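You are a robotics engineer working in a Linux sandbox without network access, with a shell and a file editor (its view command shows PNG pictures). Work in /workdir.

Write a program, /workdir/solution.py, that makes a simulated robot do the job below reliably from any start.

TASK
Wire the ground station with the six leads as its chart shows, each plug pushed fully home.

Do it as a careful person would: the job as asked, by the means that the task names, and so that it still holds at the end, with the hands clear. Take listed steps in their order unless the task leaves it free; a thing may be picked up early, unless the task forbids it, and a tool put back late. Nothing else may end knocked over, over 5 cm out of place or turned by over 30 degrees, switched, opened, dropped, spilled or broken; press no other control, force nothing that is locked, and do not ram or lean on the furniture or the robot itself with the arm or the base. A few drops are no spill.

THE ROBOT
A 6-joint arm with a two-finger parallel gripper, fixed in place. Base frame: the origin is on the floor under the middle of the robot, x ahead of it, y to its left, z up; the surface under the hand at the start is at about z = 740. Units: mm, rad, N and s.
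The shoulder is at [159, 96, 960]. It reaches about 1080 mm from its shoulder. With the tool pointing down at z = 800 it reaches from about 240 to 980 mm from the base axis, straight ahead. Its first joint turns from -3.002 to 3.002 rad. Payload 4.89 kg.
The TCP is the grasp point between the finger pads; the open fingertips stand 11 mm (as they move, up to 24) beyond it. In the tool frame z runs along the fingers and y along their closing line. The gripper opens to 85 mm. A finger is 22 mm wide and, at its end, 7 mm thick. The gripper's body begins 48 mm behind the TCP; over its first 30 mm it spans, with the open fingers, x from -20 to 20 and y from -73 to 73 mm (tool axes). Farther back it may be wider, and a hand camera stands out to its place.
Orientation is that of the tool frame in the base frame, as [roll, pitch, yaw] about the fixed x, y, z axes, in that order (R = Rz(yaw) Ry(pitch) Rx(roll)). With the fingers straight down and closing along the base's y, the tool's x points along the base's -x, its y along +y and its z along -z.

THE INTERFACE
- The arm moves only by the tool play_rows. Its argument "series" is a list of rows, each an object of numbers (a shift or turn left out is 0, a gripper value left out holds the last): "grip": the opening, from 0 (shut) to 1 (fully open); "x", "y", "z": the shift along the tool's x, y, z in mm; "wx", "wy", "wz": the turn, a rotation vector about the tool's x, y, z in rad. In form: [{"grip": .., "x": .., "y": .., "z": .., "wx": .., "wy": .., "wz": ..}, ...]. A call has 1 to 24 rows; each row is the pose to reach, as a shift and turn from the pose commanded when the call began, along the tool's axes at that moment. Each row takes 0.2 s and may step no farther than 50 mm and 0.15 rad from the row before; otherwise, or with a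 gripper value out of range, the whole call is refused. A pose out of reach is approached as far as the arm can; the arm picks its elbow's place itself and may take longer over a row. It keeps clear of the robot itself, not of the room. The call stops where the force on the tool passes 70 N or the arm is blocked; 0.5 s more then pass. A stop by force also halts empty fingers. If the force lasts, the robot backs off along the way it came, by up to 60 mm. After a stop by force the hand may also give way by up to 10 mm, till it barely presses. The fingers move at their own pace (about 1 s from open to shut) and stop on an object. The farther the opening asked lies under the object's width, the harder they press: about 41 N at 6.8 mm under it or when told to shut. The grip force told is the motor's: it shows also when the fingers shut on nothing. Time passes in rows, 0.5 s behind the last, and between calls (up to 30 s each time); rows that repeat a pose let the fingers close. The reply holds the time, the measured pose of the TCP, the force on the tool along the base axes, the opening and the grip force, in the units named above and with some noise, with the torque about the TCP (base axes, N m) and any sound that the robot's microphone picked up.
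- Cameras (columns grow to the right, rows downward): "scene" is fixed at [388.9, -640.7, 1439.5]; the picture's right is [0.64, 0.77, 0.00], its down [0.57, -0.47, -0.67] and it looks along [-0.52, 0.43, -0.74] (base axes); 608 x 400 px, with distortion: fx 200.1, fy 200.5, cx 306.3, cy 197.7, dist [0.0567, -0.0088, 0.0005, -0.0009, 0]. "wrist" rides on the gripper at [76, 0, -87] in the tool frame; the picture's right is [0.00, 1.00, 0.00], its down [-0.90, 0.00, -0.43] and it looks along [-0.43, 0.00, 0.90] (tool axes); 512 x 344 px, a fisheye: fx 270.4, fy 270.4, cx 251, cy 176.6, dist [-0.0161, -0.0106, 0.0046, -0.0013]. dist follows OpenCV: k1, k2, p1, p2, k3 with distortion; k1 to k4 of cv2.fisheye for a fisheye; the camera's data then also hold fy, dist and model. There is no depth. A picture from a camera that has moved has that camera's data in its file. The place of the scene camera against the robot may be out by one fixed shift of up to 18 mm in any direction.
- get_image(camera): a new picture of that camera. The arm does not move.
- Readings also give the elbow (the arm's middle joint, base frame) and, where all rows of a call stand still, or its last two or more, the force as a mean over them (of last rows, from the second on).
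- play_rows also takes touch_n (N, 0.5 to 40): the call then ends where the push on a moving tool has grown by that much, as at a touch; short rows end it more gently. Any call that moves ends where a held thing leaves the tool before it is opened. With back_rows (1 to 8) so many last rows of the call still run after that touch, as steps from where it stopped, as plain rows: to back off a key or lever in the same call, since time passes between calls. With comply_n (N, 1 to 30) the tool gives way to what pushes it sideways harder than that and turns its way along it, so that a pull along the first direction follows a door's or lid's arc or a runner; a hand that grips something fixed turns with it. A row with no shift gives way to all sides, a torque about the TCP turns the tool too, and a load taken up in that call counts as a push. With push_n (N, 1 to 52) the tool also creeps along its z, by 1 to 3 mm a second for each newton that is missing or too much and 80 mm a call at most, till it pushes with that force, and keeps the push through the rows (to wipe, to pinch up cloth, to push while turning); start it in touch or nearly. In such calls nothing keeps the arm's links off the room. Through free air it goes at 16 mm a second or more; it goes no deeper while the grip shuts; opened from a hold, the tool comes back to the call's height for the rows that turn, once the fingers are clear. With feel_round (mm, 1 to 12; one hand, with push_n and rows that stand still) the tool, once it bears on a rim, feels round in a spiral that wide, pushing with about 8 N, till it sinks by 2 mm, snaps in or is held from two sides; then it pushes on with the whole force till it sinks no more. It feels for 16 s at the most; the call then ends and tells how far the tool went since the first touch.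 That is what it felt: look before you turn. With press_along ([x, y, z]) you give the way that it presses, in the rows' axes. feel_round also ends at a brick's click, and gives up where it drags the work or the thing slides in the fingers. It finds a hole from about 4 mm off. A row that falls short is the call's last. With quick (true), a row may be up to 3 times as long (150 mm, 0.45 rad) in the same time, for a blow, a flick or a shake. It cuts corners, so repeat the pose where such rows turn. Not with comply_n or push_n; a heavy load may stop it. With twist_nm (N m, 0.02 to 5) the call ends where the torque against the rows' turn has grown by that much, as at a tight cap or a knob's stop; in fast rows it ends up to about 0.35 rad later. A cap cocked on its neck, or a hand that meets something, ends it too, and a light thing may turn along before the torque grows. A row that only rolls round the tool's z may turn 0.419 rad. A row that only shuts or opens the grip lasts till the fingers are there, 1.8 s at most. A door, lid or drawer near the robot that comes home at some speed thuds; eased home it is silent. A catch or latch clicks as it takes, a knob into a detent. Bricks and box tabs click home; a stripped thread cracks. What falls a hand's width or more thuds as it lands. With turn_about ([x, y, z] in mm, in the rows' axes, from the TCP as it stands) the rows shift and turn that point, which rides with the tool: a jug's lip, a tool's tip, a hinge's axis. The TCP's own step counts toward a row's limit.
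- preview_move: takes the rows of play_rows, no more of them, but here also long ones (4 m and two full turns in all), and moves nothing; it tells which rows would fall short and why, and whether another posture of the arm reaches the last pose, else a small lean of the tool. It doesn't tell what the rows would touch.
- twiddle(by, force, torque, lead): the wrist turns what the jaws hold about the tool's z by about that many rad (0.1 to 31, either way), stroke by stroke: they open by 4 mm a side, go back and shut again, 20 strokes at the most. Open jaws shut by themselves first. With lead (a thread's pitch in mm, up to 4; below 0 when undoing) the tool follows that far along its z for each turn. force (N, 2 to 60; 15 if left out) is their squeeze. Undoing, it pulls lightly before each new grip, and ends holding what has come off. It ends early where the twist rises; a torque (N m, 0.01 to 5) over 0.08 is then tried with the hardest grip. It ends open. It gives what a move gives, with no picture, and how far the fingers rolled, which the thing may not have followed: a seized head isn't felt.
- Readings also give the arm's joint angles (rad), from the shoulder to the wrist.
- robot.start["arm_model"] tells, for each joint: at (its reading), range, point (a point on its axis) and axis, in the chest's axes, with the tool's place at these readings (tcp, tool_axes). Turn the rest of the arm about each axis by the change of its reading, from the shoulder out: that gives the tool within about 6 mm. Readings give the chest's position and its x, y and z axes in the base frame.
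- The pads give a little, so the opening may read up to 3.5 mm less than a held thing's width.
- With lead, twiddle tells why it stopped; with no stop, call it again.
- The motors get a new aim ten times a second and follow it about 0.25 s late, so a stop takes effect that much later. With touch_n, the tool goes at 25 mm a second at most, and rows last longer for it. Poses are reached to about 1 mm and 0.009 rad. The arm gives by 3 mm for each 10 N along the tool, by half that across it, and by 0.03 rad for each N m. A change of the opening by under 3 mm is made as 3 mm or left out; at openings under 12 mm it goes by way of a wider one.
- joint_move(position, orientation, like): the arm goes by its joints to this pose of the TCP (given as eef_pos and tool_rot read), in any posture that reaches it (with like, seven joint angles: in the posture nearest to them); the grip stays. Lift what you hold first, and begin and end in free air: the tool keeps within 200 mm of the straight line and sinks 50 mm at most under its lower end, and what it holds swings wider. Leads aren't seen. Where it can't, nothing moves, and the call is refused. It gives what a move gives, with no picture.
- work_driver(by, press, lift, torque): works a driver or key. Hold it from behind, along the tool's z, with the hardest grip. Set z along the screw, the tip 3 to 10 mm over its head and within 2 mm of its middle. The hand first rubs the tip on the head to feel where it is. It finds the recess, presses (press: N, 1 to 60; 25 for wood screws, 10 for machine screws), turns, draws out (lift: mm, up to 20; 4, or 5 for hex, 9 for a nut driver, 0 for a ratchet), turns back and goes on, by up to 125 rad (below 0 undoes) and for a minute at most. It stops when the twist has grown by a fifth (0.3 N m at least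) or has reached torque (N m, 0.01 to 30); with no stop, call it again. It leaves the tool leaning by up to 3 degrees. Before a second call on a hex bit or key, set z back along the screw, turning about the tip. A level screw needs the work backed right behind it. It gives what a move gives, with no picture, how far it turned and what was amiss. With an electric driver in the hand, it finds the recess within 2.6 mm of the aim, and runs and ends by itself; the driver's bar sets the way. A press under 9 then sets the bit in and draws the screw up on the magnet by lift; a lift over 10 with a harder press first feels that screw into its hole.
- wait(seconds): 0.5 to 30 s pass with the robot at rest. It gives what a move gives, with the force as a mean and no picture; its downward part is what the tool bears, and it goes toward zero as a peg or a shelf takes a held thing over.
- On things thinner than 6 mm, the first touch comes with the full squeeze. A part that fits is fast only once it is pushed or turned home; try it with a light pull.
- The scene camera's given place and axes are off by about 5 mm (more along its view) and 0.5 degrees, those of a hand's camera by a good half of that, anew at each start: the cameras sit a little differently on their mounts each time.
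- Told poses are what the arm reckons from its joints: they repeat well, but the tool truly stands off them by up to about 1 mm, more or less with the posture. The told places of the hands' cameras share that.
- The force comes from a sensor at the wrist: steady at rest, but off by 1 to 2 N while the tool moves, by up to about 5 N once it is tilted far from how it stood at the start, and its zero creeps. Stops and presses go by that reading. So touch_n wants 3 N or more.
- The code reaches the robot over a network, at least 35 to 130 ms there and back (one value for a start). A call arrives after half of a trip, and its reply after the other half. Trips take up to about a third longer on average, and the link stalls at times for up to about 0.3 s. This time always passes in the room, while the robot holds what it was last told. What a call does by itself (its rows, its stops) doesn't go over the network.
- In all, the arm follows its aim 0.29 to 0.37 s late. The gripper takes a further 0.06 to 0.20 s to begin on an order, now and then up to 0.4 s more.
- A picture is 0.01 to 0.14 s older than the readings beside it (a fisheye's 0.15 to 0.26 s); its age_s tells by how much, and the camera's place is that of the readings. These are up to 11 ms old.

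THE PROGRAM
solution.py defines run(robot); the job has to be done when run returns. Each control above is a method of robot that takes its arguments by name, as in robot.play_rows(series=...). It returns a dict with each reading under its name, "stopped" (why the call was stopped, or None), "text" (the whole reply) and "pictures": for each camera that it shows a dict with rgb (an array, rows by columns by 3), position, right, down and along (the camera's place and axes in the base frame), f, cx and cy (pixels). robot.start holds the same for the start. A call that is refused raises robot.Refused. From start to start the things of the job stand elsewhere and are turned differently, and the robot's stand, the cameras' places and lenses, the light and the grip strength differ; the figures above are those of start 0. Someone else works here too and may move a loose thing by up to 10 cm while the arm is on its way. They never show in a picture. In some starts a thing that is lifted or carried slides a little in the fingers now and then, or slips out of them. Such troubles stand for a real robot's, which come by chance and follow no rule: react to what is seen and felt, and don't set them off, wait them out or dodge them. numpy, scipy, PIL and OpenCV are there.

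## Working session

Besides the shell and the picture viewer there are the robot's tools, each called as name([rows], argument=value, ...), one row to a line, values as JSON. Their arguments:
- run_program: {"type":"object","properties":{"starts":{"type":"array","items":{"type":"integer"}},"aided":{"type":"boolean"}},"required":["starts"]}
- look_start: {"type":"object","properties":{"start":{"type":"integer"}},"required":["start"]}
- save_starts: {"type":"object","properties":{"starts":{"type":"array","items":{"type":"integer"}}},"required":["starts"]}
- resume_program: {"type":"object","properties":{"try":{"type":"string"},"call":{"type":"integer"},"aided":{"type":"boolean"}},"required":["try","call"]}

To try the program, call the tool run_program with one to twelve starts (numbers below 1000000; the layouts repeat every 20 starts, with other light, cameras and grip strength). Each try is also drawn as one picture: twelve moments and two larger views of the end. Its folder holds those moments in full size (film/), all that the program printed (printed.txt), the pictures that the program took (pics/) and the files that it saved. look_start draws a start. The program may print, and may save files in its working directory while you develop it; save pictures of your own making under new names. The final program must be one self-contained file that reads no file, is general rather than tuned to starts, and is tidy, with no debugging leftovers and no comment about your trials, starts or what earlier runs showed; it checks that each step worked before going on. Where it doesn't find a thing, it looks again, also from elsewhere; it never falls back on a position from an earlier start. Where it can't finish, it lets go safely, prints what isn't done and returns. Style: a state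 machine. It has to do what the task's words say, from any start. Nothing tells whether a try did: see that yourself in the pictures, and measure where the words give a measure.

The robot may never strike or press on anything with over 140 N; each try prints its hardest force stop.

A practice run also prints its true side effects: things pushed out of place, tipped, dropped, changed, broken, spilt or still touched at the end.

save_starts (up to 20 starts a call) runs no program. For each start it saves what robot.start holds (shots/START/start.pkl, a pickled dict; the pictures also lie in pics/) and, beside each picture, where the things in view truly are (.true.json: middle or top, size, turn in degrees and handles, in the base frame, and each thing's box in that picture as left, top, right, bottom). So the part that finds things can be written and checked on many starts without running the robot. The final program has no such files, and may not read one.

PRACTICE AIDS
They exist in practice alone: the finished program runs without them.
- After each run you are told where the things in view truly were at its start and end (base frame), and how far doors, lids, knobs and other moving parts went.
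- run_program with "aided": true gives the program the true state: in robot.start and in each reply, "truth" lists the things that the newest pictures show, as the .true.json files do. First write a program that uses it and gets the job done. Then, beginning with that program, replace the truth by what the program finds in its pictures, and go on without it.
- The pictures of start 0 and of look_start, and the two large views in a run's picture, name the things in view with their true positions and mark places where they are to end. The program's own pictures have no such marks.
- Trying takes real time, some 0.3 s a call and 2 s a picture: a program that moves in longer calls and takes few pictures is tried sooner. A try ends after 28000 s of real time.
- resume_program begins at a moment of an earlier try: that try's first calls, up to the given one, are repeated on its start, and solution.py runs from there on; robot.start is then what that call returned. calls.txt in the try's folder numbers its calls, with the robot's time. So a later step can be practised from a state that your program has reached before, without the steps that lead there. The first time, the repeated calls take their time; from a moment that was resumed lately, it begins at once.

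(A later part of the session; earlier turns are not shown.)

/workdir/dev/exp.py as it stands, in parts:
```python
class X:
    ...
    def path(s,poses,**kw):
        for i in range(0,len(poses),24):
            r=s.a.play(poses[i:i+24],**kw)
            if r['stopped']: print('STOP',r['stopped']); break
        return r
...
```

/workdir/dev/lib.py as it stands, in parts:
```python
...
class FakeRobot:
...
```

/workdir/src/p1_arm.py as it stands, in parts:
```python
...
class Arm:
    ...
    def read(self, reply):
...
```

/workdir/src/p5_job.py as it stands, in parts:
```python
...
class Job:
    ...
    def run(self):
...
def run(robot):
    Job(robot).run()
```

```bash
cd /workdir; cat runs/014_start23/printed.txt | cut -c1-260 | head -120
```

```text
6 station 0.73
calib 55 0.12 [ 729.3 -308.5  739.6] [-0.11 -2.16  1.42 -2.77  0.28  0.06 -0.  ]
43 ('POWER 12V', 'MONITOR 12V') [p(-145.8 15.0 6.0 h-1 t-0 r0 m0.92), p(-146.9 -29.0 6.0 h-1 t-0 r0 m0.92), p(-156.3 -426.1 6.0 h2 t-0 r0 m0.90), p(-71.8 -350.8 6.0 h-13 t-0 r0 m0.88), p(-158.1 -382.1 6.0 h2 t-0 r0 m0.87), p(-62.4 -307.7 6.0 h-13 t-0 r0 m0.86)
43  -> POWER 12V p(-158.1 -382.1 6.0 h2 t-0 r0 m0.87) spot None held p(-2.8 -0.0 25.6 h0 t-44 r0 m0.00) cost 0.0 q6 2.54 lean -0.4
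54   near p(-157.3 -381.9 6.0 h2 t-0 r0 m0.89) [0.9 0.2 0. ]
57   down [-1.2  0.7  0.2] [-0.   0.4 -0.2]
58   shut 12.1 [-1.3  0.7  0.1]
60    lifted 12.1 [-1.6  0.4  4.7] pitch 2 m0.70
70    hover 12.1 [  3.2  -1.4 -16.5] pitch 3 m0.75
74    touch [-0.1 -0.6 -1.2] [-2.1  0.2  1.6] None stopped in row 10: t
79    feel [-1.1 -0.2 -9.7] [-1.9 -0.6  8.9] snap stopped in row 4: it
80   open [-0.1  0.1  0. ] [-1.3  0.9  0.6]
94 ('POWER 12V', 'MONITOR 12V') [p(-146.9 -28.9 6.0 h-1 t-0 r0 m0.91), p(-145.7 15.1 6.0 h-1 t-0 r0 m0.91), p(-71.9 -350.6 6.0 h-13 t-0 r0 m0.89), p(-111.1 -424.6 10.4 h168 t22 r0 m0.89), p(-62.0 -307.6 6.0 h-13 t-0 r0 m0.87)]
94  -> MONITOR 12V p(-111.1 -424.6 10.4 h168 t22 r0 m0.89) spot None held p(-2.6 0.0 25.3 h0 t-44 r0 m0.00) cost 0.0 q6 -0.23 lean -0.2
100   near p(-111.2 -424.4 10.4 h168 t22 r0 m0.98) [-0.1  0.2  0. ]
103   down [-0.6  1.1 -0.2] [ 0.9 -0.2 -0.5]
105   shut 12.1 [-0.6  1.3  0. ]
106    lifted 12.1 [ 0.5 -1.2 -0.8] pitch 1 m0.84
113    hover 12.1 [ 0.7 -1.1 -0.4] pitch 6 m0.89
117    touch [-0.1 -0.8  0.4] [-1.1  0.3  2. ] None stopped in row 7: th
134    feel [ 0.   0.2 -3.3] [-0.4  0.3  8.2] None 
137    push [-0.8  0.  -8.1] [-0.5 -2.2 27.1] snap 
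140   open [-0.1 -0.   0. ] [-1.2  0.8  0.4]
153 ('RECORDER 5V', 'POWER 5V') [p(-146.7 -28.8 6.0 h-1 t-0 r0 m0.92), p(-145.8 15.2 6.0 h-1 t-0 r0 m0.90), p(-61.8 -308.0 6.0 h-13 t-0 r0 m0.88), p(-71.7 -350.9 6.0 h-13 t-0 r0 m0.88)]
153  -> POWER 5V p(-61.8 -308.0 6.0 h-13 t-0 r0 m0.88) spot None held p(-2.8 0.0 25.6 h-0 t-44 r-0 m0.00) cost 1.4 q6 -2.93 lean 0
168   near p(-61.4 -308.2 6.0 h-13 t-0 r0 m0.90) [ 0.3 -0.1  0. ]
171   down [-1.7  0.9  2.7] [-1.9  1.9 -1.5]
172   shut 12.1 [-2.2 -0.1  4.2]
174    lifted 12.1 [3.2 0.7 3.3] pitch 0 m0.71
183    hover 12.1 [ 5.5 -1.  -5.4] pitch 3 m0.86
187    touch [ 0.3 -0.4  3.9] [-1.   0.7  0.7] None stopped in row 5: th
204    feel [ 1.2 -0.5 -0.8] [-1.1  0.3  7.6] None 
206    push [ 0.3 -0.5 -6.1] [ 1.8 -2.8 24.9] snap 
210   open [0.1 0.1 0.1] [-2.1  0.6  1.2]
223 ('RECORDER 5V', 'POWER 5V') [p(-145.4 15.0 6.0 h-2 t-0 r0 m0.92), p(-146.9 -29.0 6.0 h-1 t-0 r0 m0.92), p(-65.0 -366.9 9.1 h-102 t11 r13 m0.86)]
223  -> RECORDER 5V p(-65.0 -366.9 9.1 h-102 t11 r13 m0.86) spot None held p(-1.4 -0.0 25.4 h-0 t-38 r-0 m0.00) cost 2.3 q6 -1.88 lean 0.4
229   near p(-65.2 -367.9 9.1 h-100 t11 r13 m0.87) [-0.2 -1.   0. ]
232   down [-0.   0.7  1.1] [-2.5  2.2 -3.5]
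234   shut 12.1 [-0.1  0.7  1.2]
235    lifted 12.1 [2.4 0.4 8.5] pitch -4 m0.82
242    hover 12.1 [ 5.  -0.8 -4.3] pitch -1 m0.91
245    touch [-0.5 -0.4  4.6] [-2.3  1.4  0.5] None stopped in row 5: th
250    feel [ 0.8 -0.3 -5.4] [-2.6  1.3  9.5] snap stopped in row 4: it
251   open [ 0.   0.  -0.1] [-2.4  1.7  0.8]
265 ('RECEIVER OUT', 'RECORDER IN') [v(-63.5 -192.0 6.0 h-19 t-0 r0 m0.90), v(-66.2 -533.1 6.0 h-15 t-0 r0 m0.90), v(-77.4 -575.6 6.0 h-16 t-0 r0 m0.90), v(-78.2 -233.4 6.0 h-19 t-0 r0 m0.87)]
265  -> RECORDER IN v(-78.2 -233.4 6.0 h-19 t-0 r0 m0.87) spot None held v(-2.8 -0.0 25.6 h0 t-44 r0 m0.00) cost 0.0 q6 -2.99 lean 0.4
275   near v(-77.4 -233.9 6.0 h-19 t-0 r0 m0.98) [ 0.8 -0.5  0. ]
277   down [-1.2  0.6  1.2] [ 0.3  0.5 -0.4]
279   shut 12.1 [-1.3  0.5  1.4]
281    lifted 12.1 [-0.8  0.6  5. ] pitch 1 m0.74
290    hover 12.1 [ 0.3 -1.  -4. ] pitch 2 m0.93
294    touch [-0.2 -0.1 -5.2] [-1.8  0.9 -3.1] None stopped in row 12: t
312    feel [-0.9 -1.2 -9.4] [-1.9  1.   7.4] None 
314    push [ -0.5  -0.9 -15.3] [-8.6 -4.7 25.1] snap 
318   open [ 0.2 -0.2  0.1] [-2.1  0.9  0.4]
331 ('RECEIVER OUT', 'RECORDER IN') [v(-41.2 -182.2 6.0 h-98 t-0 r0 m0.90), v(-65.9 -533.2 6.0 h-15 t-0 r0 m0.89), v(-78.1 -575.6 6.0 h-16 t-0 r0 m0.89), v(-32.6 -115.4 17.3 h85 t-28 r-22 m0.56)]
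331 no plan
345 ('RECEIVER OUT', 'RECORDER IN') [v(-78.0 -575.6 6.0 h-15 t-0 r0 m0.89), v(-41.2 -181.9 6.0 h-97 t-0 r0 m0.89), v(-66.2 -533.2 6.0 h-15 t-0 r0 m0.88), v(-33.1 -114.5 20.5 h89 t-38 r67 m0.55)]
345 no plan
359 ('RECEIVER OUT', 'RECORDER IN') [v(-41.3 -182.5 6.0 h-97 t-0 r0 m0.90), v(-77.9 -575.7 6.0 h-16 t-0 r0 m0.89), v(-66.0 -533.3 6.0 h-15 t-0 r0 m0.89)]
359 no plan
372 ('RECEIVER OUT', 'RECORDER IN') [v(-78.1 -575.6 6.0 h-16 t-0 r0 m0.89), v(-66.3 -533.2 6.0 h-15 t-0 r0 m0.88), v(-41.2 -182.0 6.0 h-97 t-0 r0 m0.87), v(-32.8 -115.8 17.9 h86 t-30 r-21 m0.55)]
372 no plan
386 ('RECEIVER OUT', 'RECORDER IN') [v(-65.8 -533.3 6.0 h-15 t-0 r0 m0.92), v(-41.4 -182.3 6.0 h-97 t-0 r0 m0.90), v(-78.3 -575.5 6.0 h-15 t-0 r0 m0.89), v(-33.0 -118.6 18.2 h-101 t43 r17 m0.58)]
386 no plan
400 ('RECORDER USB', 'MODEM USB') [d(-136.0 -151.6 4.0 h12 t-0 r0 m0.92), d(-144.7 -108.4 4.0 h12 t-0 r0 m0.92)]
400  -> RECORDER USB d(-144.7 -108.4 4.0 h12 t-0 r0 m0.92) spot None held d(-4.2 -0.0 27.0 h0 t-44 r-0 m0.00) cost 0.0 q6 2.95 lean 0
412   near d(-144.1 -108.4 4.0 h12 t-0 r0 m0.98) [ 0.6 -0.1  0. ]
415   down [-2.5  0.6  5.6] [ 1.8  3.5 -1.7]
416   shut 16.1 [-2.8  0.7  7. ]
418    lifted 16.1 [-1.2  1.1 -4.8] pitch -0 m0.79
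428    hover 16.1 [ -3.7  -0.9 -12.7] pitch -6 m0.77
433    touch [ 0.7 -0.2 -7.6] [-1.7  0.7  1.9] None stopped in row 15: t
439    feel [ -1.1  -0.3 -16.6] [-1.4 -0.1  9.6] snap stopped in row 4: it
440   open [ 0.6  0.1 -0.4] [-2.4  2.2  2.3]
454 ('RECORDER USB', 'MODEM USB') [d(-98.8 -137.6 8.6 h141 t17 r5 m0.92), d(-28.6 -71.9 44.8 h70 t-16 r-65 m0.57), d(-27.8 -200.1 42.9 h-43 t-12 r-69 m0.55)]
454  -> MODEM USB d(-98.8 -137.6 8.6 h141 t17 r5 m0.92) spot None held d(-2.6 0.0 25.3 h-0 t-44 r0 m0.00) cost 0.0 q6 0.50 lean 0
461   near d(-99.1 -137.1 8.6 h142 t17 r5 m0.99) [-0.3  0.5  0. ]
464   down [-0.8  1.4 -0.1] [0.  0.2 0. ]
465   shut 16.1 [-0.8  1.5  0.2]
467    lifted 16.1 [ 12.8  -3.5 -45.9] pitch -4 m0.65
473    hover 16.1 [ 11.6  -1.9 -38.2] pitch 1 m0.50
477    touch [-0.4 -0.2 -0. ] [-1.8  1.   1. ] None stopped in row 7: th
495    feel [-4.6 -0.8 -5.8] [-2.8  1.7  8.1] None 
497    push [-5.3 -1.  -8.1] [-4.2 -1.1 30.2] None 
517 ('RECORDER USB', 'MODEM USB') [d(-49.3 -30.2 9.0 h128 t14 r4 m0.89)]
517  -> MODEM USB d(-49.3 -30.2 9.0 h128 t14 r4 m0.89) spot d(-110.0 -12.0 4.0 h112 t-0 r0 m0.00) held d(-2.0 -0.0 23.1 h0 t15 r0 m0.00) cost 4.6 q6 1.11 lean d(-110.0 -12.0 4.0 h112 t-0 r0 m0.00)
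526   near d(-48.2 -31.9 9.0 h126 t14 r4 m0.88) [ 1.2 -1.8  0. ]
529   down [-2.3  3.3  9.7] [-1.8  2.5 -0.4]
530   shut 16.1 [-1.7  1.9  7.6]
548 ('RECORDER USB', 'MODEM USB') [d(-90.3 -28.0 4.0 h145 t-0 r0 m0.93), d(-32.2 -82.1 44.0 h-108 t71 r66 m0.56)]
548  -> MODEM USB d(-90.3 -28.0 4.0 h145 t-0 r0 m0.93) spot None held d(0.1 -0.0 26.4 h0 t-25 r0 m0.00) cost 1.3 q6 0.61 lean 0
556   near d(-91.1 -28.4 4.0 h144 t-0 r0 m0.98) [-0.8 -0.4  0. ]
558   down [-1.5  0.7  5. ] [-1.8  1.  -2.1]
560   shut 16.1 [-1.4  0.7  6.8]
562    lifted 16.1 [ -3.2  -3.  -33.4] pitch 13 m0.70
568    hover 16.1 [  -8.8   -4.8 -100.9] pitch 12 m0.25
573    touch [-1.   0.1 -4.2] [-2.1  0.8  0.3] None stopped in row 11: t
584    feel [-3.  -1.9 -7.6] [-2.2  0.9  8.2] None stopped in row 4: th
586    push [-3.2 -1.1  6.1] [-3.   0.6  0. ] None stopped in row 4: th
A move was stopped: the arm fell short
606 ('RECORDER USB', 'MODEM USB') [d(-54.3 -18.6 8.6 h136 t15 r5 m0.91)]
606  -> MODEM USB d(-54.3 -18.6 8.6 h136 t15 r5 m0.91) spot d(-110.0 -12.0 4.0 h112 t-0 r0 m0.00) held d(2.1 -0.0 19.8 h-0 t-1 r-0 m0.00) cost 3.8 q6 0.84 lean d(-110.0 -12.0 4.0 h112 t-0 r0 m0.00)
615   near d(-53.6 -18.8 8.6 h136 t15 r5 m0.98) [ 0.6 -0.2  0. ]
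617   down [-3.   2.4  6.7] [-0.6  0.3  2.6]
619   shut 16.1 [-1.1  2.3  5.7]
637 ('RECORDER USB', 'MODEM USB') [d(-101.5 -21.7 6.8 h145 t5 r11 m0.93), d(-31.5 -77.4 44.2 h81 t-14 r-61 m0.55)]
637  -> MODEM USB d(-101.5 -21.7 6.8 h145 t5 r11 m0.93) spot None held d(-1.4 0.0 25.4 h-0 t-38 r-0 m0.00) cost 0.4 q6 0.56 lean 0
646   near d(-101.3 -21.5 6.8 h146 t5 r11 m0.99) [0.2 0.2 0. ]
648   down [-0.5  1.4 -0.1] [-0.   0.1 -0.1]
650   shut 16.1 [-0.6  1.4 -0.2]
651    lifted 16.1 [  2.5  -2.6 -16.6] pitch -26 m0.78
658    hover 16.1 [  32.7   -7.  -214.3] pitch 65 m0.07
662    touch [ 0.1  0.2 -2.8] [-2.5  1.7  1.1] None stopped in row 11: t
680    feel [-1.1  2.1 -9. ] [-2.6  1.1  8.2] None 
682    push [ -1.7   2.1 -16.4] [-8.3  0.5 22.7] None 
703 ('RECORDER OUT', 'MONITOR IN') [v(-65.7 -533.7 6.0 h-15 t-0 r0 m0.91), v(-48.9 -163.4 6.0 h-102 t-0 r0 m0.90), v(-78.0 -576.0 6.0 h-16 t-0 r0 m0.89)]
703  -> MONITOR IN v(-78.0 -576.0 6.0 h-16 t-0 r0 m0.89) spot None held v(-2.8 0.0 25.6 h0 t-44 r0 m0.00) cost 1.4 q6 2.40 lean -0.4
723   near v(-76.6 -575.7 6.0 h-15 t-0 r0 m0.96) [1.4 0.2 0. ]
726   down [-1.8  1.2  2.2] [-1.3 -0.5 -1.4]
```

```bash
cd /workdir; cat dev/lib.py dev/sv.py; ls runs/014_start36 | tr '\n' ' '; ls runs/014_start36/pics | wc -l
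```

```text
import glob,pickle,sys,time,json,os
exec(''.join(open(f).read() for f in sorted(glob.glob('/workdir/src/p*.py'))))
np.set_printoptions(precision=1,suppress=True,linewidth=200)
def mkview(d):
    v=View.__new__(View); v.__dict__.update(d); v.fisheye=True; v.colours=None; return v
def load(p): return [mkview(d) for d in pickle.load(open(p,'rb'))]
def draw(v,plugs,scale=1):
    im=cv2.resize(np.ascontiguousarray(v.rgb[...,::-1]),None,fx=scale,fy=scale,interpolation=cv2.INTER_CUBIC)
    for p in plugs:
        h=np.array([BODY,WIDTH[p.kind],THICKNESS[p.kind]])/2
        C=np.array(list(itertools.product((-1,1),repeat=3)))*h@p.rot.T+p.pos
        f=lambda P:((v.project(P)+0.5)*scale-0.5).round().astype(np.int32)
        cv2.polylines(im,[cv2.convexHull(f(C))],True,(0,0,0) if p.kind!=BLUE else (255,255,255),1)
        cv2.line(im,f(p.along(13)).tolist(),f(p.along(13+PIN[p.kind])).tolist(),(0,255,0),1)
    return im
def truth(v):
    T=v.truth['things'] if isinstance(v.truth,dict) else v.truth; out=[]
    for t in T:
        if 'plug' in t['name']:
            k=t['name'].split()[0]; c=(np.array(t['centre'])-v.frame[0])@v.frame[1]; h=math.radians(t['yaw']-90)-heading_of(v.frame[1][:,0])
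            out.append((k,c,wrap(h),t.get('tilt')))
    return out
class FakeRobot:
    class Refused(Exception): pass
    def __init__(s,start): s.start=pickle.load(open(f'/workdir/shots/{start%20}/start.pkl','rb'))
    def preview_move(s,series): return {'text':'every row is in reach'}
def loadv(p):
    d,plugged,more=pickle.load(open(p,'rb')); return [mkview(x) for x in d],plugged,more
# sv.py run viewindex ids... : montage of survey views (crop), with plugs drawn if D=1
exec(open('/workdir/dev/lib.py').read())
run=sys.argv[1]; ims=[]
for a in sys.argv[2:]:
    n,_,ks=a.partition(':'); f=glob.glob(f'{run}/v{int(n):03d}_*.pkl')[0]; V,pl,more=loadv(f)
    for k in (ks or '0'):
        if len(V)>1: V.sort(key=lambda v:-v.pos[1])
        v=V[int(k)]; P=[p for kk in PAINT for p in find_plugs(V,kk)] if os.environ.get('D') and len(V)>1 else []
        im=draw(v,P)[:,32:480].copy(); cv2.putText(im,f'{n}:{k} {f.split("_")[-1][:-4]}',(3,16),0,0.5,(0,255,255),1); ims.append(im)
c=int(os.environ.get('C',4))
while len(ims)%c: ims.append(ims[0]*0)
s=float(os.environ.get('S',0.9))
cv2.imwrite('view/a.png',cv2.resize(np.vstack([np.hstack(ims[i:i+c]) for i in range(0,len(ims),c)]),None,fx=s,fy=s,interpolation=cv2.INTER_AREA if s<1 else cv2.INTER_CUBIC))
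calls.txt film film.png pics printed.txt solution.py v001_survey.pkl v002_near.pkl v003_lifted.pkl v004_hover.pkl v005_survey.pkl v006_near.pkl v007_lifted.pkl v008_hover.pkl v009_survey.pkl v010_near.pkl v011_lifted.pkl v012_hover.pkl v013_fail.pkl v014_survey.pkl v015_near.pkl v016_lifted.pkl v017_hover.pkl v018_survey.pkl v019_survey.pkl v020_survey.pkl v021_survey.pkl v022_survey.pkl v023_near.pkl v024_lifted.pkl v025_hover.pkl v026_survey.pkl v027_survey.pkl v028_survey.pkl v029_survey.pkl v030_survey.pkl v031_survey.pkl v032_near.pkl v033_lifted.pkl v034_hover.pkl v035_fail.pkl v036_survey.pkl v037_near.pkl v038_survey.pkl v039_near.pkl v040_survey.pkl v041_near.pkl v042_survey.pkl v043_near.pkl v044_survey.pkl v045_near.pkl v046_lifted.pkl v047_hover.pkl v048_survey.pkl v049_near.pkl v050_survey.pkl v051_near.pkl v052_lifted.pkl v053_hover.pkl v054_fail.pkl v055_survey.pkl v056_near.pkl v057_lifted.pkl v058_hover.pkl v059_survey.pkl v060_near.pkl v061_lifted.pkl v062_hover.pkl v063_survey.pkl v064_near.pkl v065_lifted.pkl v066_hover.pkl v067_survey.pkl 434
```

```bash
cd /workdir; cat runs/014_start36/printed.txt | cut -c1-210 | grep -v "^[0-9]* *\(open\|shut\)" | head -130
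```

```text
6 station 0.78
calib 54 0.14 [ 764.4 -272.3  740.6] [ 0.03  1.32 -0.4   0.36  0.38  0.36  0.06]
44 ('POWER 12V', 'MONITOR 12V') [p(-180.1 2.4 6.0 h-12 t-0 r0 m0.91), p(-189.8 -40.6 6.0 h-13 t-0 r0 m0.90), p(-61.7 -337.2 6.0 h3 t-0 r0 m0.87), p(-64.6 -293.2 6.0 h3 t-0 r0 m0.85), p(-153.8 -398.7 6.0 h28 t-0
44  -> POWER 12V p(-153.8 -398.7 6.0 h28 t-0 r0 m0.84) spot None held p(-2.8 0.0 25.6 h0 t-44 r0 m0.00) cost 0.0 q6 1.99 lean -0.4
55   near p(-153.0 -397.7 6.0 h28 t-0 r0 m0.90) [0.8 1.  0. ]
57   down [-3.1 -4.1  1.2] [0.5 0.  0.6]
61    lifted 12.0 [-1.6  0.9  2.5] pitch -3 m0.77
70    hover 12.0 [ 0.2 -0.7 -6.2] pitch 9 m0.84
73    touch [-0.5 -0.1  0.1] [-0.3 -1.6  2.2] None stopped in row 7: th
78    feel [ -2.2   0.8 -10.1] [-2.4 -1.6 11.1] snap stopped in row 4: it
93 ('POWER 12V', 'MONITOR 12V') [p(-180.1 2.5 6.0 h-12 t-0 r0 m0.92), p(-189.6 -40.5 6.0 h-13 t-0 r0 m0.92), p(-64.0 -293.0 6.0 h3 t-0 r0 m0.89), p(-61.8 -337.0 6.0 h2 t-0 r0 m0.87), p(-97.7 -419.5 10.8 h160 t2
93  -> MONITOR 12V p(-97.7 -419.5 10.8 h160 t23 r0 m0.87) spot None held p(-2.6 -0.0 25.3 h0 t-44 r-0 m0.00) cost 0.0 q6 -0.06 lean -0.2
100   near p(-97.5 -419.2 10.8 h161 t23 r0 m0.97) [0.2 0.3 0. ]
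103   down [ 1.3 -0.  -0.7] [ 0.7 -0.1 -1.1]
106    lifted 12.0 [ 0.7 -0.8  2.5] pitch -10 m0.83
113    hover 12.0 [ 0.4 -0.7  1.1] pitch -3 m0.89
117    touch [ 0.4 -0.5  1.2] [ 1.  -2.   3.7] None stopped in row 6: th
120    feel [-0.2 -0.4 -8.7] [-0.3 -1.6 11.2] snap stopped in row 4: it
135 ('RECORDER 5V', 'POWER 5V') [p(-179.8 2.4 6.0 h-12 t-0 r0 m0.93), p(-189.5 -40.5 6.0 h-13 t-0 r0 m0.91), p(-64.1 -293.1 6.0 h3 t-0 r0 m0.89), p(-61.6 -337.2 6.0 h2 t-0 r0 m0.87)]
135  -> RECORDER 5V p(-64.1 -293.1 6.0 h3 t-0 r0 m0.89) spot None held p(-2.8 0.0 25.6 h-0 t-44 r0 m0.00) cost 0.0 q6 2.88 lean -0.4
146   near p(-63.1 -292.8 6.0 h3 t-0 r0 m0.90) [1.  0.3 0. ]
149   down [-1.5 -2.6  2.2] [ 0.6  0.1 -1. ]
152    lifted 12.0 [-1.5  0.8  2.6] pitch 7 m0.75
161    hover 12.0 [  2.8  -0.8 -15.1] pitch -4 m0.69
165    touch [ 0.8 -0.7  0.2] [ 0.1 -3.4  3.2] None stopped in row 7: th
182    feel [-4.5 -0.6 -5.5] [-0.6 -2.1 10. ] None 
185    push [-5.3 -0.2 -6.8] [-4.5 -1.  37.8] None 
205 ('RECORDER 5V', 'POWER 5V') [p(-189.6 -40.5 6.0 h-13 t-0 r0 m0.91), p(-180.1 2.4 6.0 h-12 t-0 r0 m0.91), p(-85.9 -312.2 6.0 h92 t-0 r0 m0.89), p(-49.7 -338.8 6.0 h50 t-0 r0 m0.83)]
205  -> POWER 5V p(-85.9 -312.2 6.0 h92 t-0 r0 m0.89) spot None held p(-2.8 -0.0 25.6 h-0 t-44 r-0 m0.00) cost 0.8 q6 1.02 lean -0.4
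213   near p(-85.8 -310.3 6.0 h91 t-0 r0 m0.96) [0.1 1.8 0. ]
216   down [-3.6 -2.5  4.7] [ 0.   0.5 -2. ]
219    lifted 12.0 [-2.  -0.4  9.2] pitch -2 m0.89
228    hover 12.0 [  1.3  -0.6 -10.5] pitch 5 m0.77
232    touch [ 0.5 -0.6 -1.3] [-0.  -1.1  3.6] None stopped in row 9: th
249    feel [-0.2  0.  -5.6] [-0.2 -1.5 10.4] None 
252    push [ -0.7   0.2 -10.1] [ 2.8 -4.  32.2] snap 
268 ('RECORDER 5V', 'POWER 5V') [p(-179.9 2.6 6.0 h-12 t-0 r0 m0.92), p(-189.9 -40.3 6.0 h-13 t-0 r0 m0.89), p(-41.0 -337.7 8.8 h97 t-4 r55 m0.86)]
268 no plan
285 ('RECORDER 5V', 'POWER 5V') [p(-180.0 2.5 6.0 h-12 t-0 r0 m0.91), p(-189.8 -40.5 6.0 h-13 t-0 r0 m0.89), p(-42.4 -335.1 11.5 h87 t16 r-30 m0.83)]
285 no plan
301 ('RECORDER 5V', 'POWER 5V') [p(-180.0 2.6 6.0 h-12 t-0 r0 m0.91), p(-189.8 -40.4 6.0 h-13 t-0 r0 m0.89), p(-41.1 -335.9 8.6 h96 t-4 r-14 m0.86)]
301 no plan
318 ('RECORDER 5V', 'POWER 5V') [p(-180.2 2.5 6.0 h-12 t-0 r0 m0.90), p(-189.8 -40.5 6.0 h-13 t-0 r0 m0.90), p(-40.8 -335.9 8.0 h98 t-8 r53 m0.86)]
318 no plan
333 ('RECEIVER OUT', 'RECORDER IN') [v(-78.8 -219.6 6.0 h-7 t-0 r0 m0.91), v(-73.5 -175.9 6.0 h-7 t-0 r0 m0.91), v(-64.7 -523.9 6.0 h-5 t-0 r0 m0.90), v(-69.7 -567.7 6.0 h-6 t-0 r0 m0.87)]
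333  -> RECORDER IN v(-78.8 -219.6 6.0 h-7 t-0 r0 m0.91) spot None held v(-2.8 0.0 25.6 h0 t-44 r-0 m0.00) cost 0.8 q6 -2.94 lean 0.4
344   near v(-77.7 -219.3 6.0 h-7 t-0 r0 m0.99) [1.1 0.3 0. ]
346   down [-2.2 -2.8  6.8] [-3.7  1.5 -1.8]
350    lifted 12.0 [4.1 0.9 4.7] pitch 4 m0.81
359    hover 12.0 [ 5.5 -0.7 -2.3] pitch 4 m0.88
362    touch [ 0.1 -0.8  5.1] [-3.7 -3.7  2.4] None stopped in row 4: th
367    feel [  0.2  -0.1 -10. ] [-4.7 -4.  10.9] snap stopped in row 4: it
382 ('RECEIVER OUT', 'RECORDER IN') [v(-41.7 -172.1 6.0 h-99 t-0 r0 m0.91), v(-64.7 -524.2 6.0 h-5 t-0 r0 m0.90), v(-69.2 -568.1 6.0 h-6 t-0 r0 m0.89), v(-4.0 -117.3 107.1 h-32 t12 r-24 m0.59)]
382 no plan
397 ('RECEIVER OUT', 'RECORDER IN') [v(-64.9 -524.2 6.0 h-5 t-0 r0 m0.90), v(-69.1 -568.0 6.0 h-6 t-0 r0 m0.90), v(-41.9 -171.6 6.0 h-99 t-0 r0 m0.87), v(-33.0 -102.9 16.9 h81 t-14 r-32 m0.55)]
397 no plan
412 ('RECEIVER OUT', 'RECORDER IN') [v(-65.1 -524.3 6.0 h-5 t-0 r0 m0.91), v(-42.0 -172.2 6.0 h-99 t-0 r0 m0.90), v(-69.5 -568.2 6.0 h-6 t-0 r0 m0.89), v(-5.4 -119.1 108.0 h-35 t11 r-26 m0.57)]
412 no plan
427 ('RECEIVER OUT', 'RECORDER IN') [v(-64.9 -524.1 6.0 h-5 t-0 r0 m0.91), v(-43.1 -172.3 8.6 h-96 t6 r-14 m0.90), v(-69.8 -567.9 6.0 h-6 t-0 r0 m0.87)]
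427 no plan
442 ('RECEIVER OUT', 'RECORDER IN') [v(-43.1 -172.7 8.6 h-96 t6 r-14 m0.91), v(-68.8 -567.9 6.0 h-6 t-0 r0 m0.90), v(-64.8 -524.2 6.0 h-5 t-0 r0 m0.89), v(-4.5 -118.1 107.5 h-36 t11 r-26 m0.59)]
442 no plan
457 ('RECORDER USB', 'MODEM USB') [d(-109.2 -110.4 4.0 h11 t-0 r0 m0.94), d(-118.1 -67.2 4.0 h12 t-0 r0 m0.93)]
457  -> RECORDER USB d(-118.1 -67.2 4.0 h12 t-0 r0 m0.93) spot None held d(-4.2 -0.0 27.0 h-0 t-44 r-0 m0.00) cost 0.8 q6 2.95 lean 0
470   near d(-118.1 -66.8 4.0 h12 t-0 r0 m0.98) [0.  0.4 0. ]
472   down [-3.1 -3.   1.4] [-0.   0.2 -1.1]
476    lifted 16.0 [-0.5  1.3  1.9] pitch -1 m0.90
485    hover 16.0 [-1.5 -0.9  1.3] pitch -6 m0.79
490    touch [ 0.5 -0.4 -4. ] [-0.9 -2.5  3.4] None stopped in row 11: t
507    feel [-2.8 -3.5 -9.3] [-2.2 -2.2 10. ] None 
509    push [ -4.6  -3.5 -12.1] [-6.8  3.  34.7] None 
530 ('RECORDER USB', 'MODEM USB') [d(-63.5 -96.2 8.6 h114 t-5 r87 m0.90), d(-87.1 -131.7 10.2 h-180 t5 r-85 m0.88), d(-30.0 -210.1 36.1 h96 t15 r56 m0.75)]
530  -> RECORDER USB d(-63.5 -96.2 8.6 h114 t-5 r87 m0.90) spot d(-110.0 -96.2 4.0 h112 t-0 r0 m0.00) held d(-2.1 0.0 22.5 h0 t15 r0 m0.00) cost 4.4 q6 1.35 lean d(-110.0 -96.2 4.0 h112 t-0 r0 m0.00)
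540   near d(-61.6 -100.9 8.6 h112 t-5 r87 m0.93) [ 2.  -4.7  0. ]
543   down [0.6 0.  0.8] [-1.8 -2.4 -3.5]
563 ('RECORDER USB', 'MODEM USB') [d(-124.1 -136.6 9.6 h-168 t-0 r-84 m0.86), d(-114.5 -93.1 9.9 h117 t-15 r54 m0.82), d(-32.8 -247.7 40.8 h131 t-44 r47 m0.64)]
563  -> RECORDER USB d(-124.1 -136.6 9.6 h-168 t-0 r-84 m0.86) spot d(-150.0 -136.6 4.0 h-158 t-0 r0 m0.00) held d(0.2 0.0 24.9 h-0 t-30 r-0 m0.00) cost 1.0 q6 -0.11 lean d(-150.0 -136.6 4.0 h-158 t-0 r0 m0.00)
573   near d(-125.5 -136.5 9.6 h-167 t-0 r-84 m0.93) [-1.4  0.2  0. ]
576   down [4.  1.5 0.1] [-1.4 -1.9 -2.6]
594 ('RECORDER USB', 'MODEM USB') [d(-148.3 -138.9 8.5 h-164 t-1 r87 m0.92), d(-114.7 -92.6 9.3 h116 t-9 r54 m0.83), d(-37.1 -245.8 40.4 h125 t-37 r53 m0.63), d(-86.8 -154.0 9.1 h-63 t-5 r-78 m0.60)]
594  -> RECORDER USB d(-148.3 -138.9 8.5 h-164 t-1 r87 m0.92) spot d(-150.0 -138.9 4.0 h-135 t-0 r0 m0.00) held d(-2.6 -0.0 25.3 h-0 t-44 r-0 m0.00) cost 0.0 q6 -0.12 lean d(-150.0 -138.9 4.0 h-135 t-0 r0 m0.00
604   near d(-149.5 -138.8 8.5 h-165 t-1 r87 m0.99) [-1.2  0.   0. ]
607   down [5.8 1.5 0.6] [-1.6 -1.8 -1.9]
627 ('RECORDER USB', 'MODEM USB') [d(-115.4 -92.5 9.8 h115 t-5 r82 m0.92), d(-148.1 -139.8 8.2 h-163 t-1 r-85 m0.91), d(-88.2 -153.8 11.8 h-64 t-7 r-78 m0.59), d(-37.8 -247.1 41.1 h126 t-40 r51 m0.59), d(-32.1 
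627  -> RECORDER USB d(-115.4 -92.5 9.8 h115 t-5 r82 m0.92) spot d(-150.0 -92.5 4.0 h112 t-0 r0 m0.00) held d(0.2 0.0 24.9 h0 t-30 r-0 m0.00) cost 1.0 q6 0.94 lean d(-150.0 -92.5 4.0 h112 t-0 r0 m0.00)
638   near d(-115.2 -90.3 9.8 h114 t-5 r82 m0.97) [0.1 2.2 0. ]
640   down [-0.2 -1.1 -0.6] [-1.5 -1.6 -2.8]
660 ('RECORDER OUT', 'MONITOR IN') [v(-69.2 -568.1 6.0 h-6 t-0 r0 m0.91), v(-65.1 -524.3 6.0 h-6 t-0 r0 m0.90), v(-52.9 -206.2 6.0 h-104 t-0 r0 m0.80), v(-38.3 -151.2 6.5 h77 t-7 r-19 m0.58)]
660  -> MONITOR IN v(-65.1 -524.3 6.0 h-6 t-0 r0 m0.90) spot None held v(-2.8 0.0 25.6 h0 t-44 r0 m0.00) cost 0.8 q6 2.50 lean -0.4
678   near v(-64.0 -523.6 6.0 h-5 t-0 r0 m0.94) [1.1 0.8 0. ]
681   down [-1.7 -2.7  2.8] [-1.  -2.  -0.3]
684    lifted 12.0 [-0.1  0.8  9.2] pitch -4 m0.85
694    hover 12.0 [ 1.  -0.6  0.7] pitch -1 m0.90
698    touch [ 0.5 -0.5 -1.1] [-0.2 -2.3  4.7] None stopped in row 8: th
701    feel [ -0.8  -0.8 -12.9] [-0.1 -2.2 11.6] snap stopped in row 4: it
716 ('RECORDER OUT', 'MONITOR IN') [v(-14.7 -625.2 6.0 h-46 t-0 r0 m0.86), v(-51.4 -199.9 6.0 h-104 t-0 r0 m0.78), v(-47.7 -496.9 60.7 h176 t45 r34 m0.61), v(-37.4 -153.1 5.7 h73 t-2 r-31 m0.57)]
716  -> RECORDER OUT v(-14.7 -625.2 6.0 h-46 t-0 r0 m0.86) spot v(-110.0 -636.0 6.0 h-112 t-0 r0 m0.00) held v(0.1 -0.0 25.2 h0 t-30 r0 m0.00) cost 1.0 q6 -2.95 lean v(-110.0 -636.0 6.0 h-112 t-0 r0 m0.00)
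731   near v(-14.1 -625.1 6.0 h-46 t-0 r0 m0.94) [0.6 0.1 0. ]
734   down [ 0.6 -0.2  2.7] [0.4 0.3 0. ]
755 ('RECORDER OUT', 'MONITOR IN') [v(-109.5 -639.6 6.0 h-102 t-9 r-5 m0.89), v(-53.1 -206.1 6.0 h-104 t-0 r0 m0.79), v(-47.4 -490.7 53.3 h156 t49 r20 m0.65), v(-39.0 -161.5 3.2 h-98 t15 r33 m0.56)]
755  -> RECORDER OUT v(-109.5 -639.6 6.0 h-102 t-9 r-5 m0.89) spot None held v(-3.5 0.0 26.3 h-0 t-44 r-0 m0.00) cost 0.1 q6 -1.88 lean 0.4
766   near v(-109.2 -639.0 6.0 h-100 t-9 r-5 m0.76) [0.3 0.6 0. ]
768   down [6.  2.  3.8] [0.5 0.1 0.3]
771    lifted 12.0 [-1.2  0.1  8.2] pitch 4 m0.79
780    hover 12.0 [ 1.7 -0.5 -6.2] pitch 8 m0.89
784    touch [ 0.2 -0.1  1.6] [-2.9 -4.3  3.2] None stopped in row 7: th
794    feel [-8.  -2.6 -5.3] [-4.3 -4.6 12.1] None stopped in row 4: it
796    push [-9.4 -3.3 -6.7] [-8.  -5.  33.7] None 
817 ('RECORDER OUT', 'MONITOR IN') [v(-98.8 -255.2 6.0 h-121 t-0 r0 m0.91), v(-53.7 -208.1 6.0 h-104 t-0 r0 m0.75), v(-37.9 -154.4 5.3 h72 t-0 r-32 m0.59)]
817  -> RECORDER OUT v(-98.8 -255.2 6.0 h-121 t-0 r0 m0.91) spot None held v(-0.3 0.0 25.3 h-0 t-32 r-0 m0.00) cost 0.8 q6 -0.90 lean 0.4
829   near v(-99.4 -255.7 6.0 h-122 t-0 r0 m0.87) [-0.6 -0.4  0. ]
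832   down [4.3 1.5 2.6] [ 0.1  0.1 -1. ]
835    lifted 12.0 [ 0.  -0.3  8.5] pitch -7 m0.89
842    hover 12.0 [ 0.1 -0.8 -5.1] pitch 3 m0.91
846    touch [ 0.5 -0.1 -2.8] [-2.8 -4.3  4.1] None stopped in row 10: t
849    feel [ -0.6  -0.5 -13. ] [-3.9 -4.7 11.6] snap stopped in row 4: it
865 ('RECEIVER 9V', 'POWER 9V') [p(-180.0 2.4 6.0 h-12 t-0 r0 m0.91), p(-189.7 -40.5 6.0 h-13 t-0 r0 m0.90), p(-112.1 -546.5 6.0 h-80 t-0 r0 m0.85), p(-155.2 -401.7 6.0 h-107 t-0 r0 m0.84)]
865  -> RECEIVER 9V p(-189.7 -40.5 6.0 h-13 t-0 r0 m0.90) spot None held p(-2.8 -0.0 25.6 h0 t-44 r0 m0.00) cost 0.0 q6 -2.62 lean 0.4
876   near p(-189.2 -40.0 6.0 h-13 t-0 r0 m0.95) [0.6 0.5 0. ]
878   down [-1.3 -2.5  3.4] [ 0.5 -0.3 -0.4]
881    lifted 12.0 [ 0.3  0.8 -2.3] pitch 5 m0.77
891    hover 12.0 [ 0.3 -0.6 -3.3] pitch 5 m0.70
895    touch [ 0.2 -0.1 -1.3] [-3.1 -4.4  4.4] None stopped in row 10: t
912    feel [-0.9 -1.8 -4.9] [-3.3 -4.8  9.7] None 
915    push [ -1.3  -1.6 -10.1] [-2.3 -8.3 28. ] snap 
932 ('RECEIVER 9V', 'POWER 9V') [p(-163.5 34.0 6.0 h105 t-0 r0 m0.90), p(-155.2 -401.8 6.0 h-107 t-0 r0 m0.87), p(-112.2 -546.4 6.0 h-80 t-0 r0 m0.86)]
932  -> POWER 9V p(-163.5 34.0 6.0 h105 t-0 r0 m0.90) spot None held p(-2.8 -0.0 25.6 h-0 t-44 r-0 m0.00) cost 0.0 q6 1.27 lean -0.4
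941   near p(-163.6 34.7 6.0 h105 t-0 r0 m0.96) [-0.1  0.7  0. ]
943   down [-0.7 -3.2 -0.1] [-3.3  0.9 -0.3]
947    lifted 12.0 [-1.1 -0.5  0.1] pitch -7 m0.82
```

View /workdir/runs/014_start36/film.png

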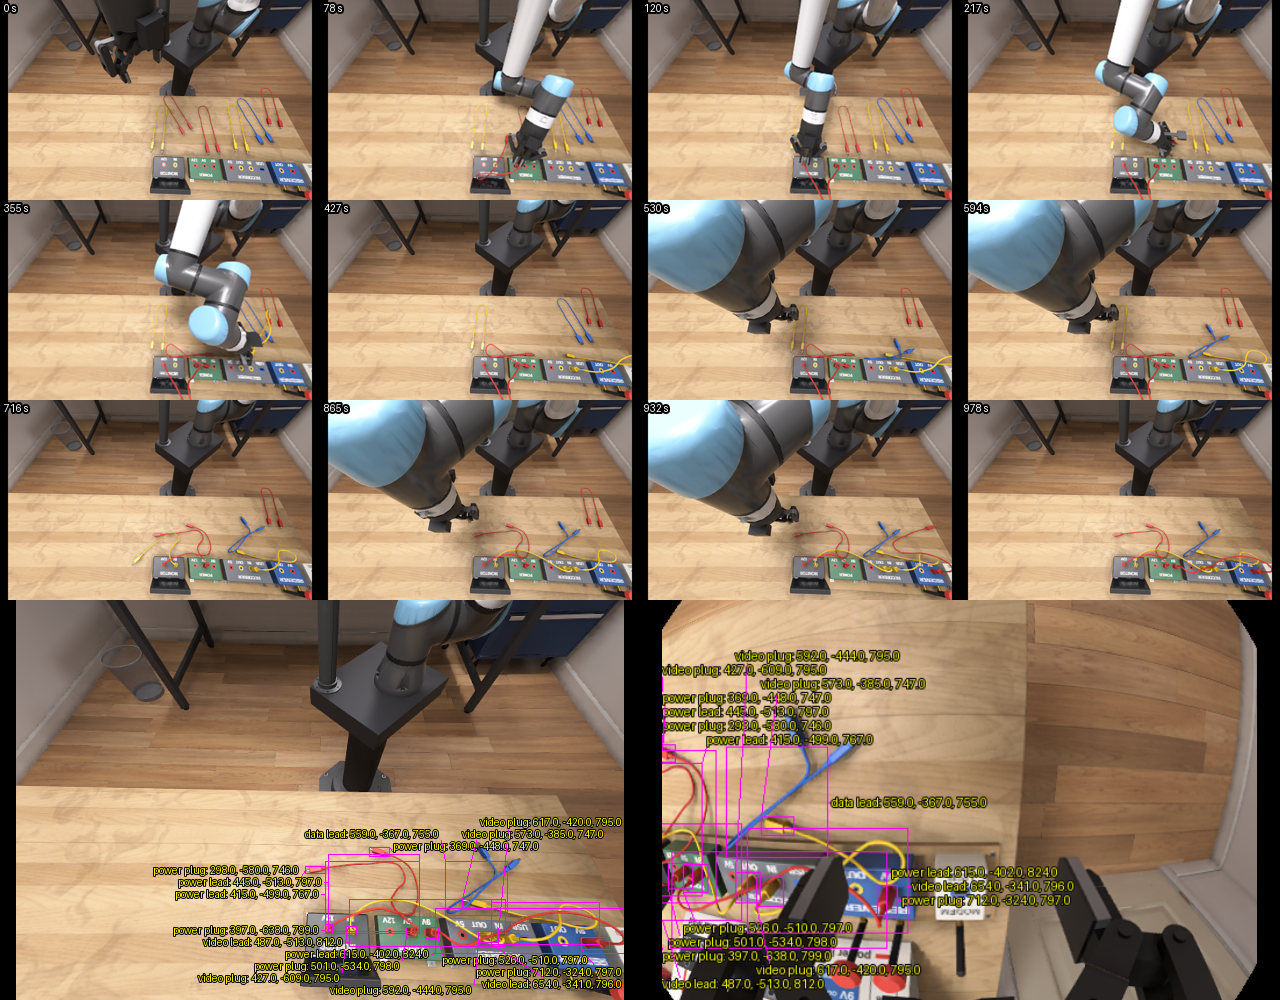

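```bash
cd /workdir; ls runs/014_start36/pics | grep -c scene.png; ls runs/014_start36/pics | grep scene.png | tr '\n' ' '; head -5 runs/014_start36/calls.txt | cut -c1-200; cat dev/mont.py; pip list 2>/dev/null | head -40
```

```text
38
000_scene.png 044_scene.png 060_scene.png 085_scene.png 099_scene.png 124_scene.png 140_scene.png 170_scene.png 183_scene.png 209_scene.png 248_scene.png 288_scene.png 327_scene.png 365_scene.png 379_scene.png 402_scene.png 441_scene.png 480_scene.png 519_scene.png 558_scene.png 597_scene.png 611_scene.png 639_scene.png 666_scene.png 693_scene.png 720_scene.png 747_scene.png 790_scene.png 812_scene.png 840_scene.png 851_scene.png 878_scene.png 889_scene.png 911_scene.png 924_scene.png 948_scene.png 960_scene.png 982_scene.png 1 3.3 s preview_move
2 6.4 s play_rows
3 6.5 s get_image
4 9.9 s preview_move
5 12.6 s play_rows
import sys, cv2, numpy as np
# usage: mont.py out cols scale files...
out=sys.argv[1]; cols=int(sys.argv[2]); s=float(sys.argv[3])
ims=[cv2.imread(f) for f in sys.argv[4:]]
ims=[cv2.resize(i,None,fx=s,fy=s,interpolation=cv2.INTER_CUBIC if s>1 else cv2.INTER_AREA) for i in ims]
h=max(i.shape[0] for i in ims); w=max(i.shape[1] for i in ims)
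rows=(len(ims)+cols-1)//cols
M=np.zeros((rows*h,cols*w,3),np.uint8)
for k,i in enumerate(ims):
    M[k//cols*h:k//cols*h+i.shape[0],k%cols*w:k%cols*w+i.shape[1]]=i
    cv2.putText(M,str(k),(k%cols*w+3,k//cols*h+16),0,0.6,(0,255,255),2)
cv2.imwrite(out,M)
```

```bash
cd /workdir; cat > dev/sc.py <<'E'
# sc.py run idx... : crops of scene pictures (idx = order number among scene pics)
import sys,glob,cv2,os,numpy as np
ims=[]
x0,y0,x1,y1=map(int,os.environ.get('B','220,150,580,400').split(','))
for a in sys.argv[1:]:
    if not a[0].isdigit() and a[0]!='-': run=a; F=sorted(glob.glob(run+'/pics/*_scene.png'),key=lambda f:int(os.path.basename(f).split('_')[0])); continue
    if int(a)>=len(F): continue
    im=cv2.imread(F[int(a)])[y0:y1,x0:x1]; s=float(os.environ.get('S',1.3))
    im=cv2.resize(im,None,fx=s,fy=s,interpolation=cv2.INTER_CUBIC); cv2.putText(im,run[-2:]+':'+a,(3,16),0,0.5,(0,255,255),2); ims.append(im)
c=int(os.environ.get('C',3))
while len(ims)%c: ims.append(ims[0]*0)
cv2.imwrite('view/a.png',np.vstack([np.hstack(ims[i:i+c]) for i in range(0,len(ims),c)]))
E
B=250,170,600,400 python3 dev/sc.py runs/014_start36 2 3 4 5 14 15 25 26 27 28 29 30
```

```text
(no output)
```

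View /workdir/view/a.png

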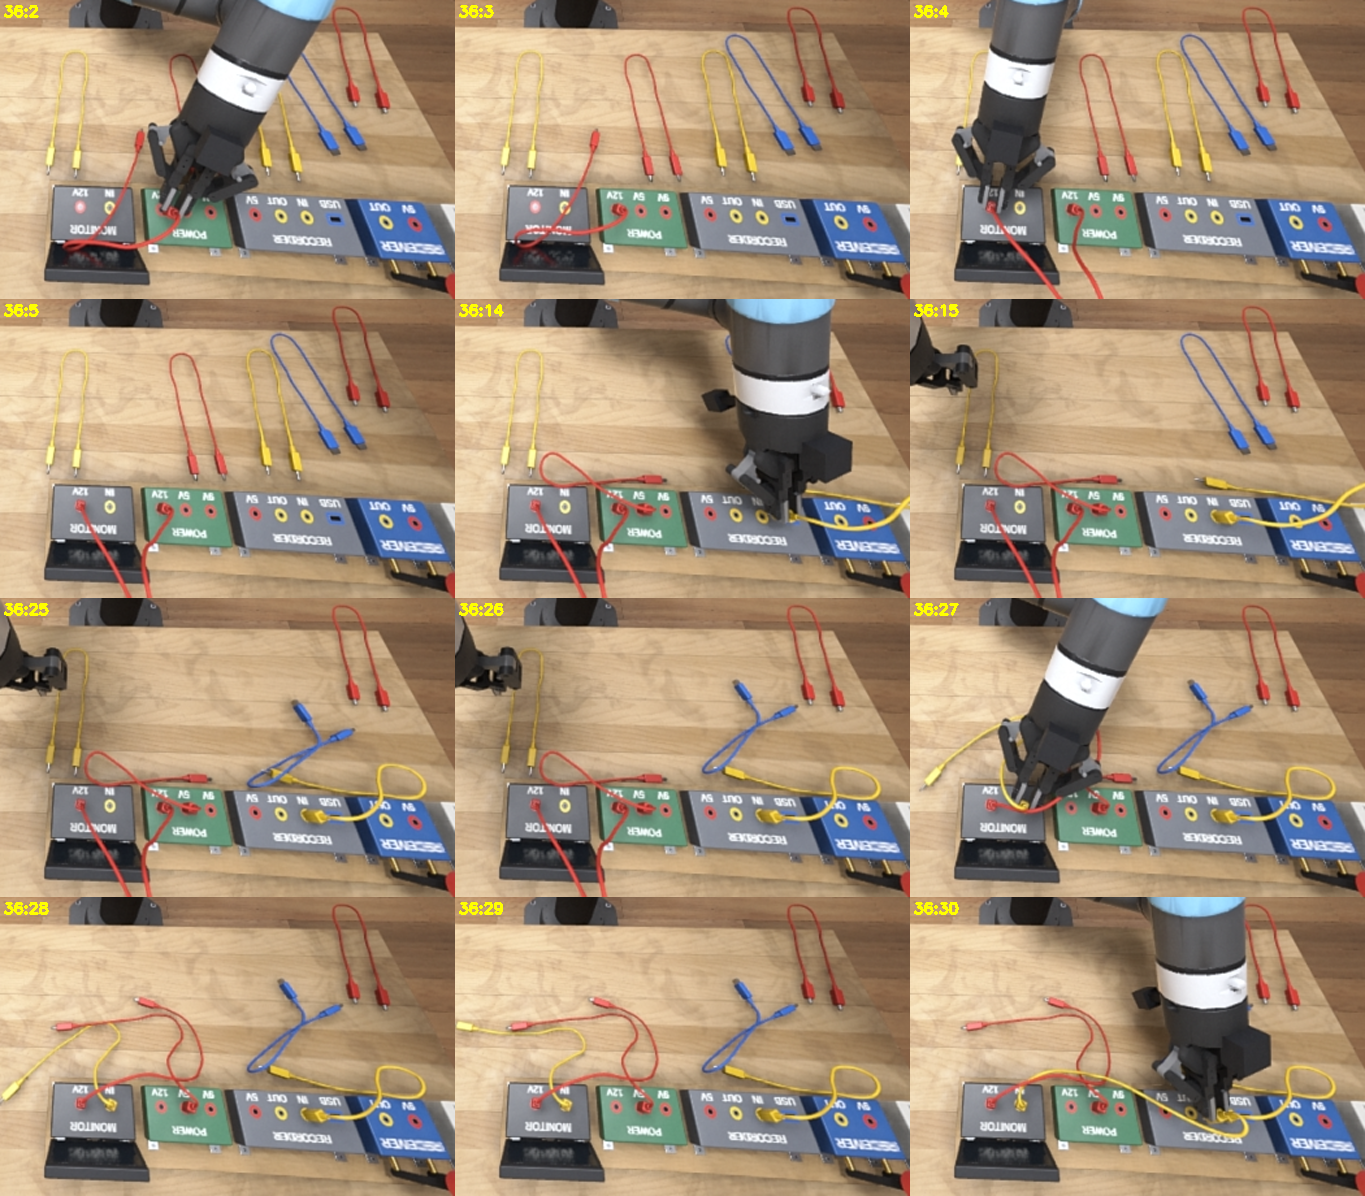

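```bash
cd /workdir; cat > dev/t15.py <<'E'
exec(open('/workdir/dev/lib.py').read())
np.set_printoptions(precision=2)
r=FakeRobot(9); m=r.start['arm_model']
for k in m: print(k,np.array(m[k]).round(3).tolist())
for s in range(20):
    r=FakeRobot(s); print(s,r.start['eef_pos'],r.start['joint angles'],r.start['chest position'],np.array(r.start['arm_model']['point'][0]))
E
python3 dev/t15.py; S=1.2 C=3 python3 dev/sv.py runs/014_start36 33 34 35 11 12 13; which gcc g++ cc; python3 -c "import numba" ; python3 -c "import mujoco"
```

```text
at [-0.945, -0.052, 0.0, 1.982, 1.93, 1.572, -0.944]
range [[-2.967, 2.967], [-1.658, 1.955], [0.0, 0.0], [0.035, 2.862], [-1.152, 4.765], [-2.967, 2.967], [-3.054, 3.054]]
point [[60.0, 0.0, 0.0], [171.8, 80.9, 0.0], [171.8, 80.9, 0.0], [52.7, 22.1, 424.4], [267.8, -275.3, 286.7], [370.7, -200.8, 286.7], [429.2, -281.9, 186.8]]
axis [[0.0, 0.0, 1.0], [0.81, 0.586, 0.0], [0.0, 0.0, 0.0], [0.81, 0.586, 0.0], [-0.81, -0.586, 0.0], [-0.586, 0.81, -0.0], [-0.001, -0.001, -1.0]]Traceback (most recent call last):
  File "/workdir/dev/t15.py", line 4, in <module>
    for k in m: print(k,np.array(m[k]).round(3).tolist())
                        ~~~~~~~~~~~~~~~~~~~~^^^
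numpy._core._exceptions._UFuncOutputCastingError: Cannot cast ufunc 'multiply' output from dtype('float64') to dtype('bool') with casting rule 'same_kind'
which: no gcc in (/usr/local/sbin:/usr/local/bin:/usr/sbin:/usr/bin:/sbin:/bin)
which: no g++ in (/usr/local/sbin:/usr/local/bin:/usr/sbin:/usr/bin:/sbin:/bin)
which: no cc in (/usr/local/sbin:/usr/local/bin:/usr/sbin:/usr/bin:/sbin:/bin)
Traceback (most recent call last):
  File "<string>", line 1, in <module>
    import numba
ModuleNotFoundError: No module named 'numba'
```

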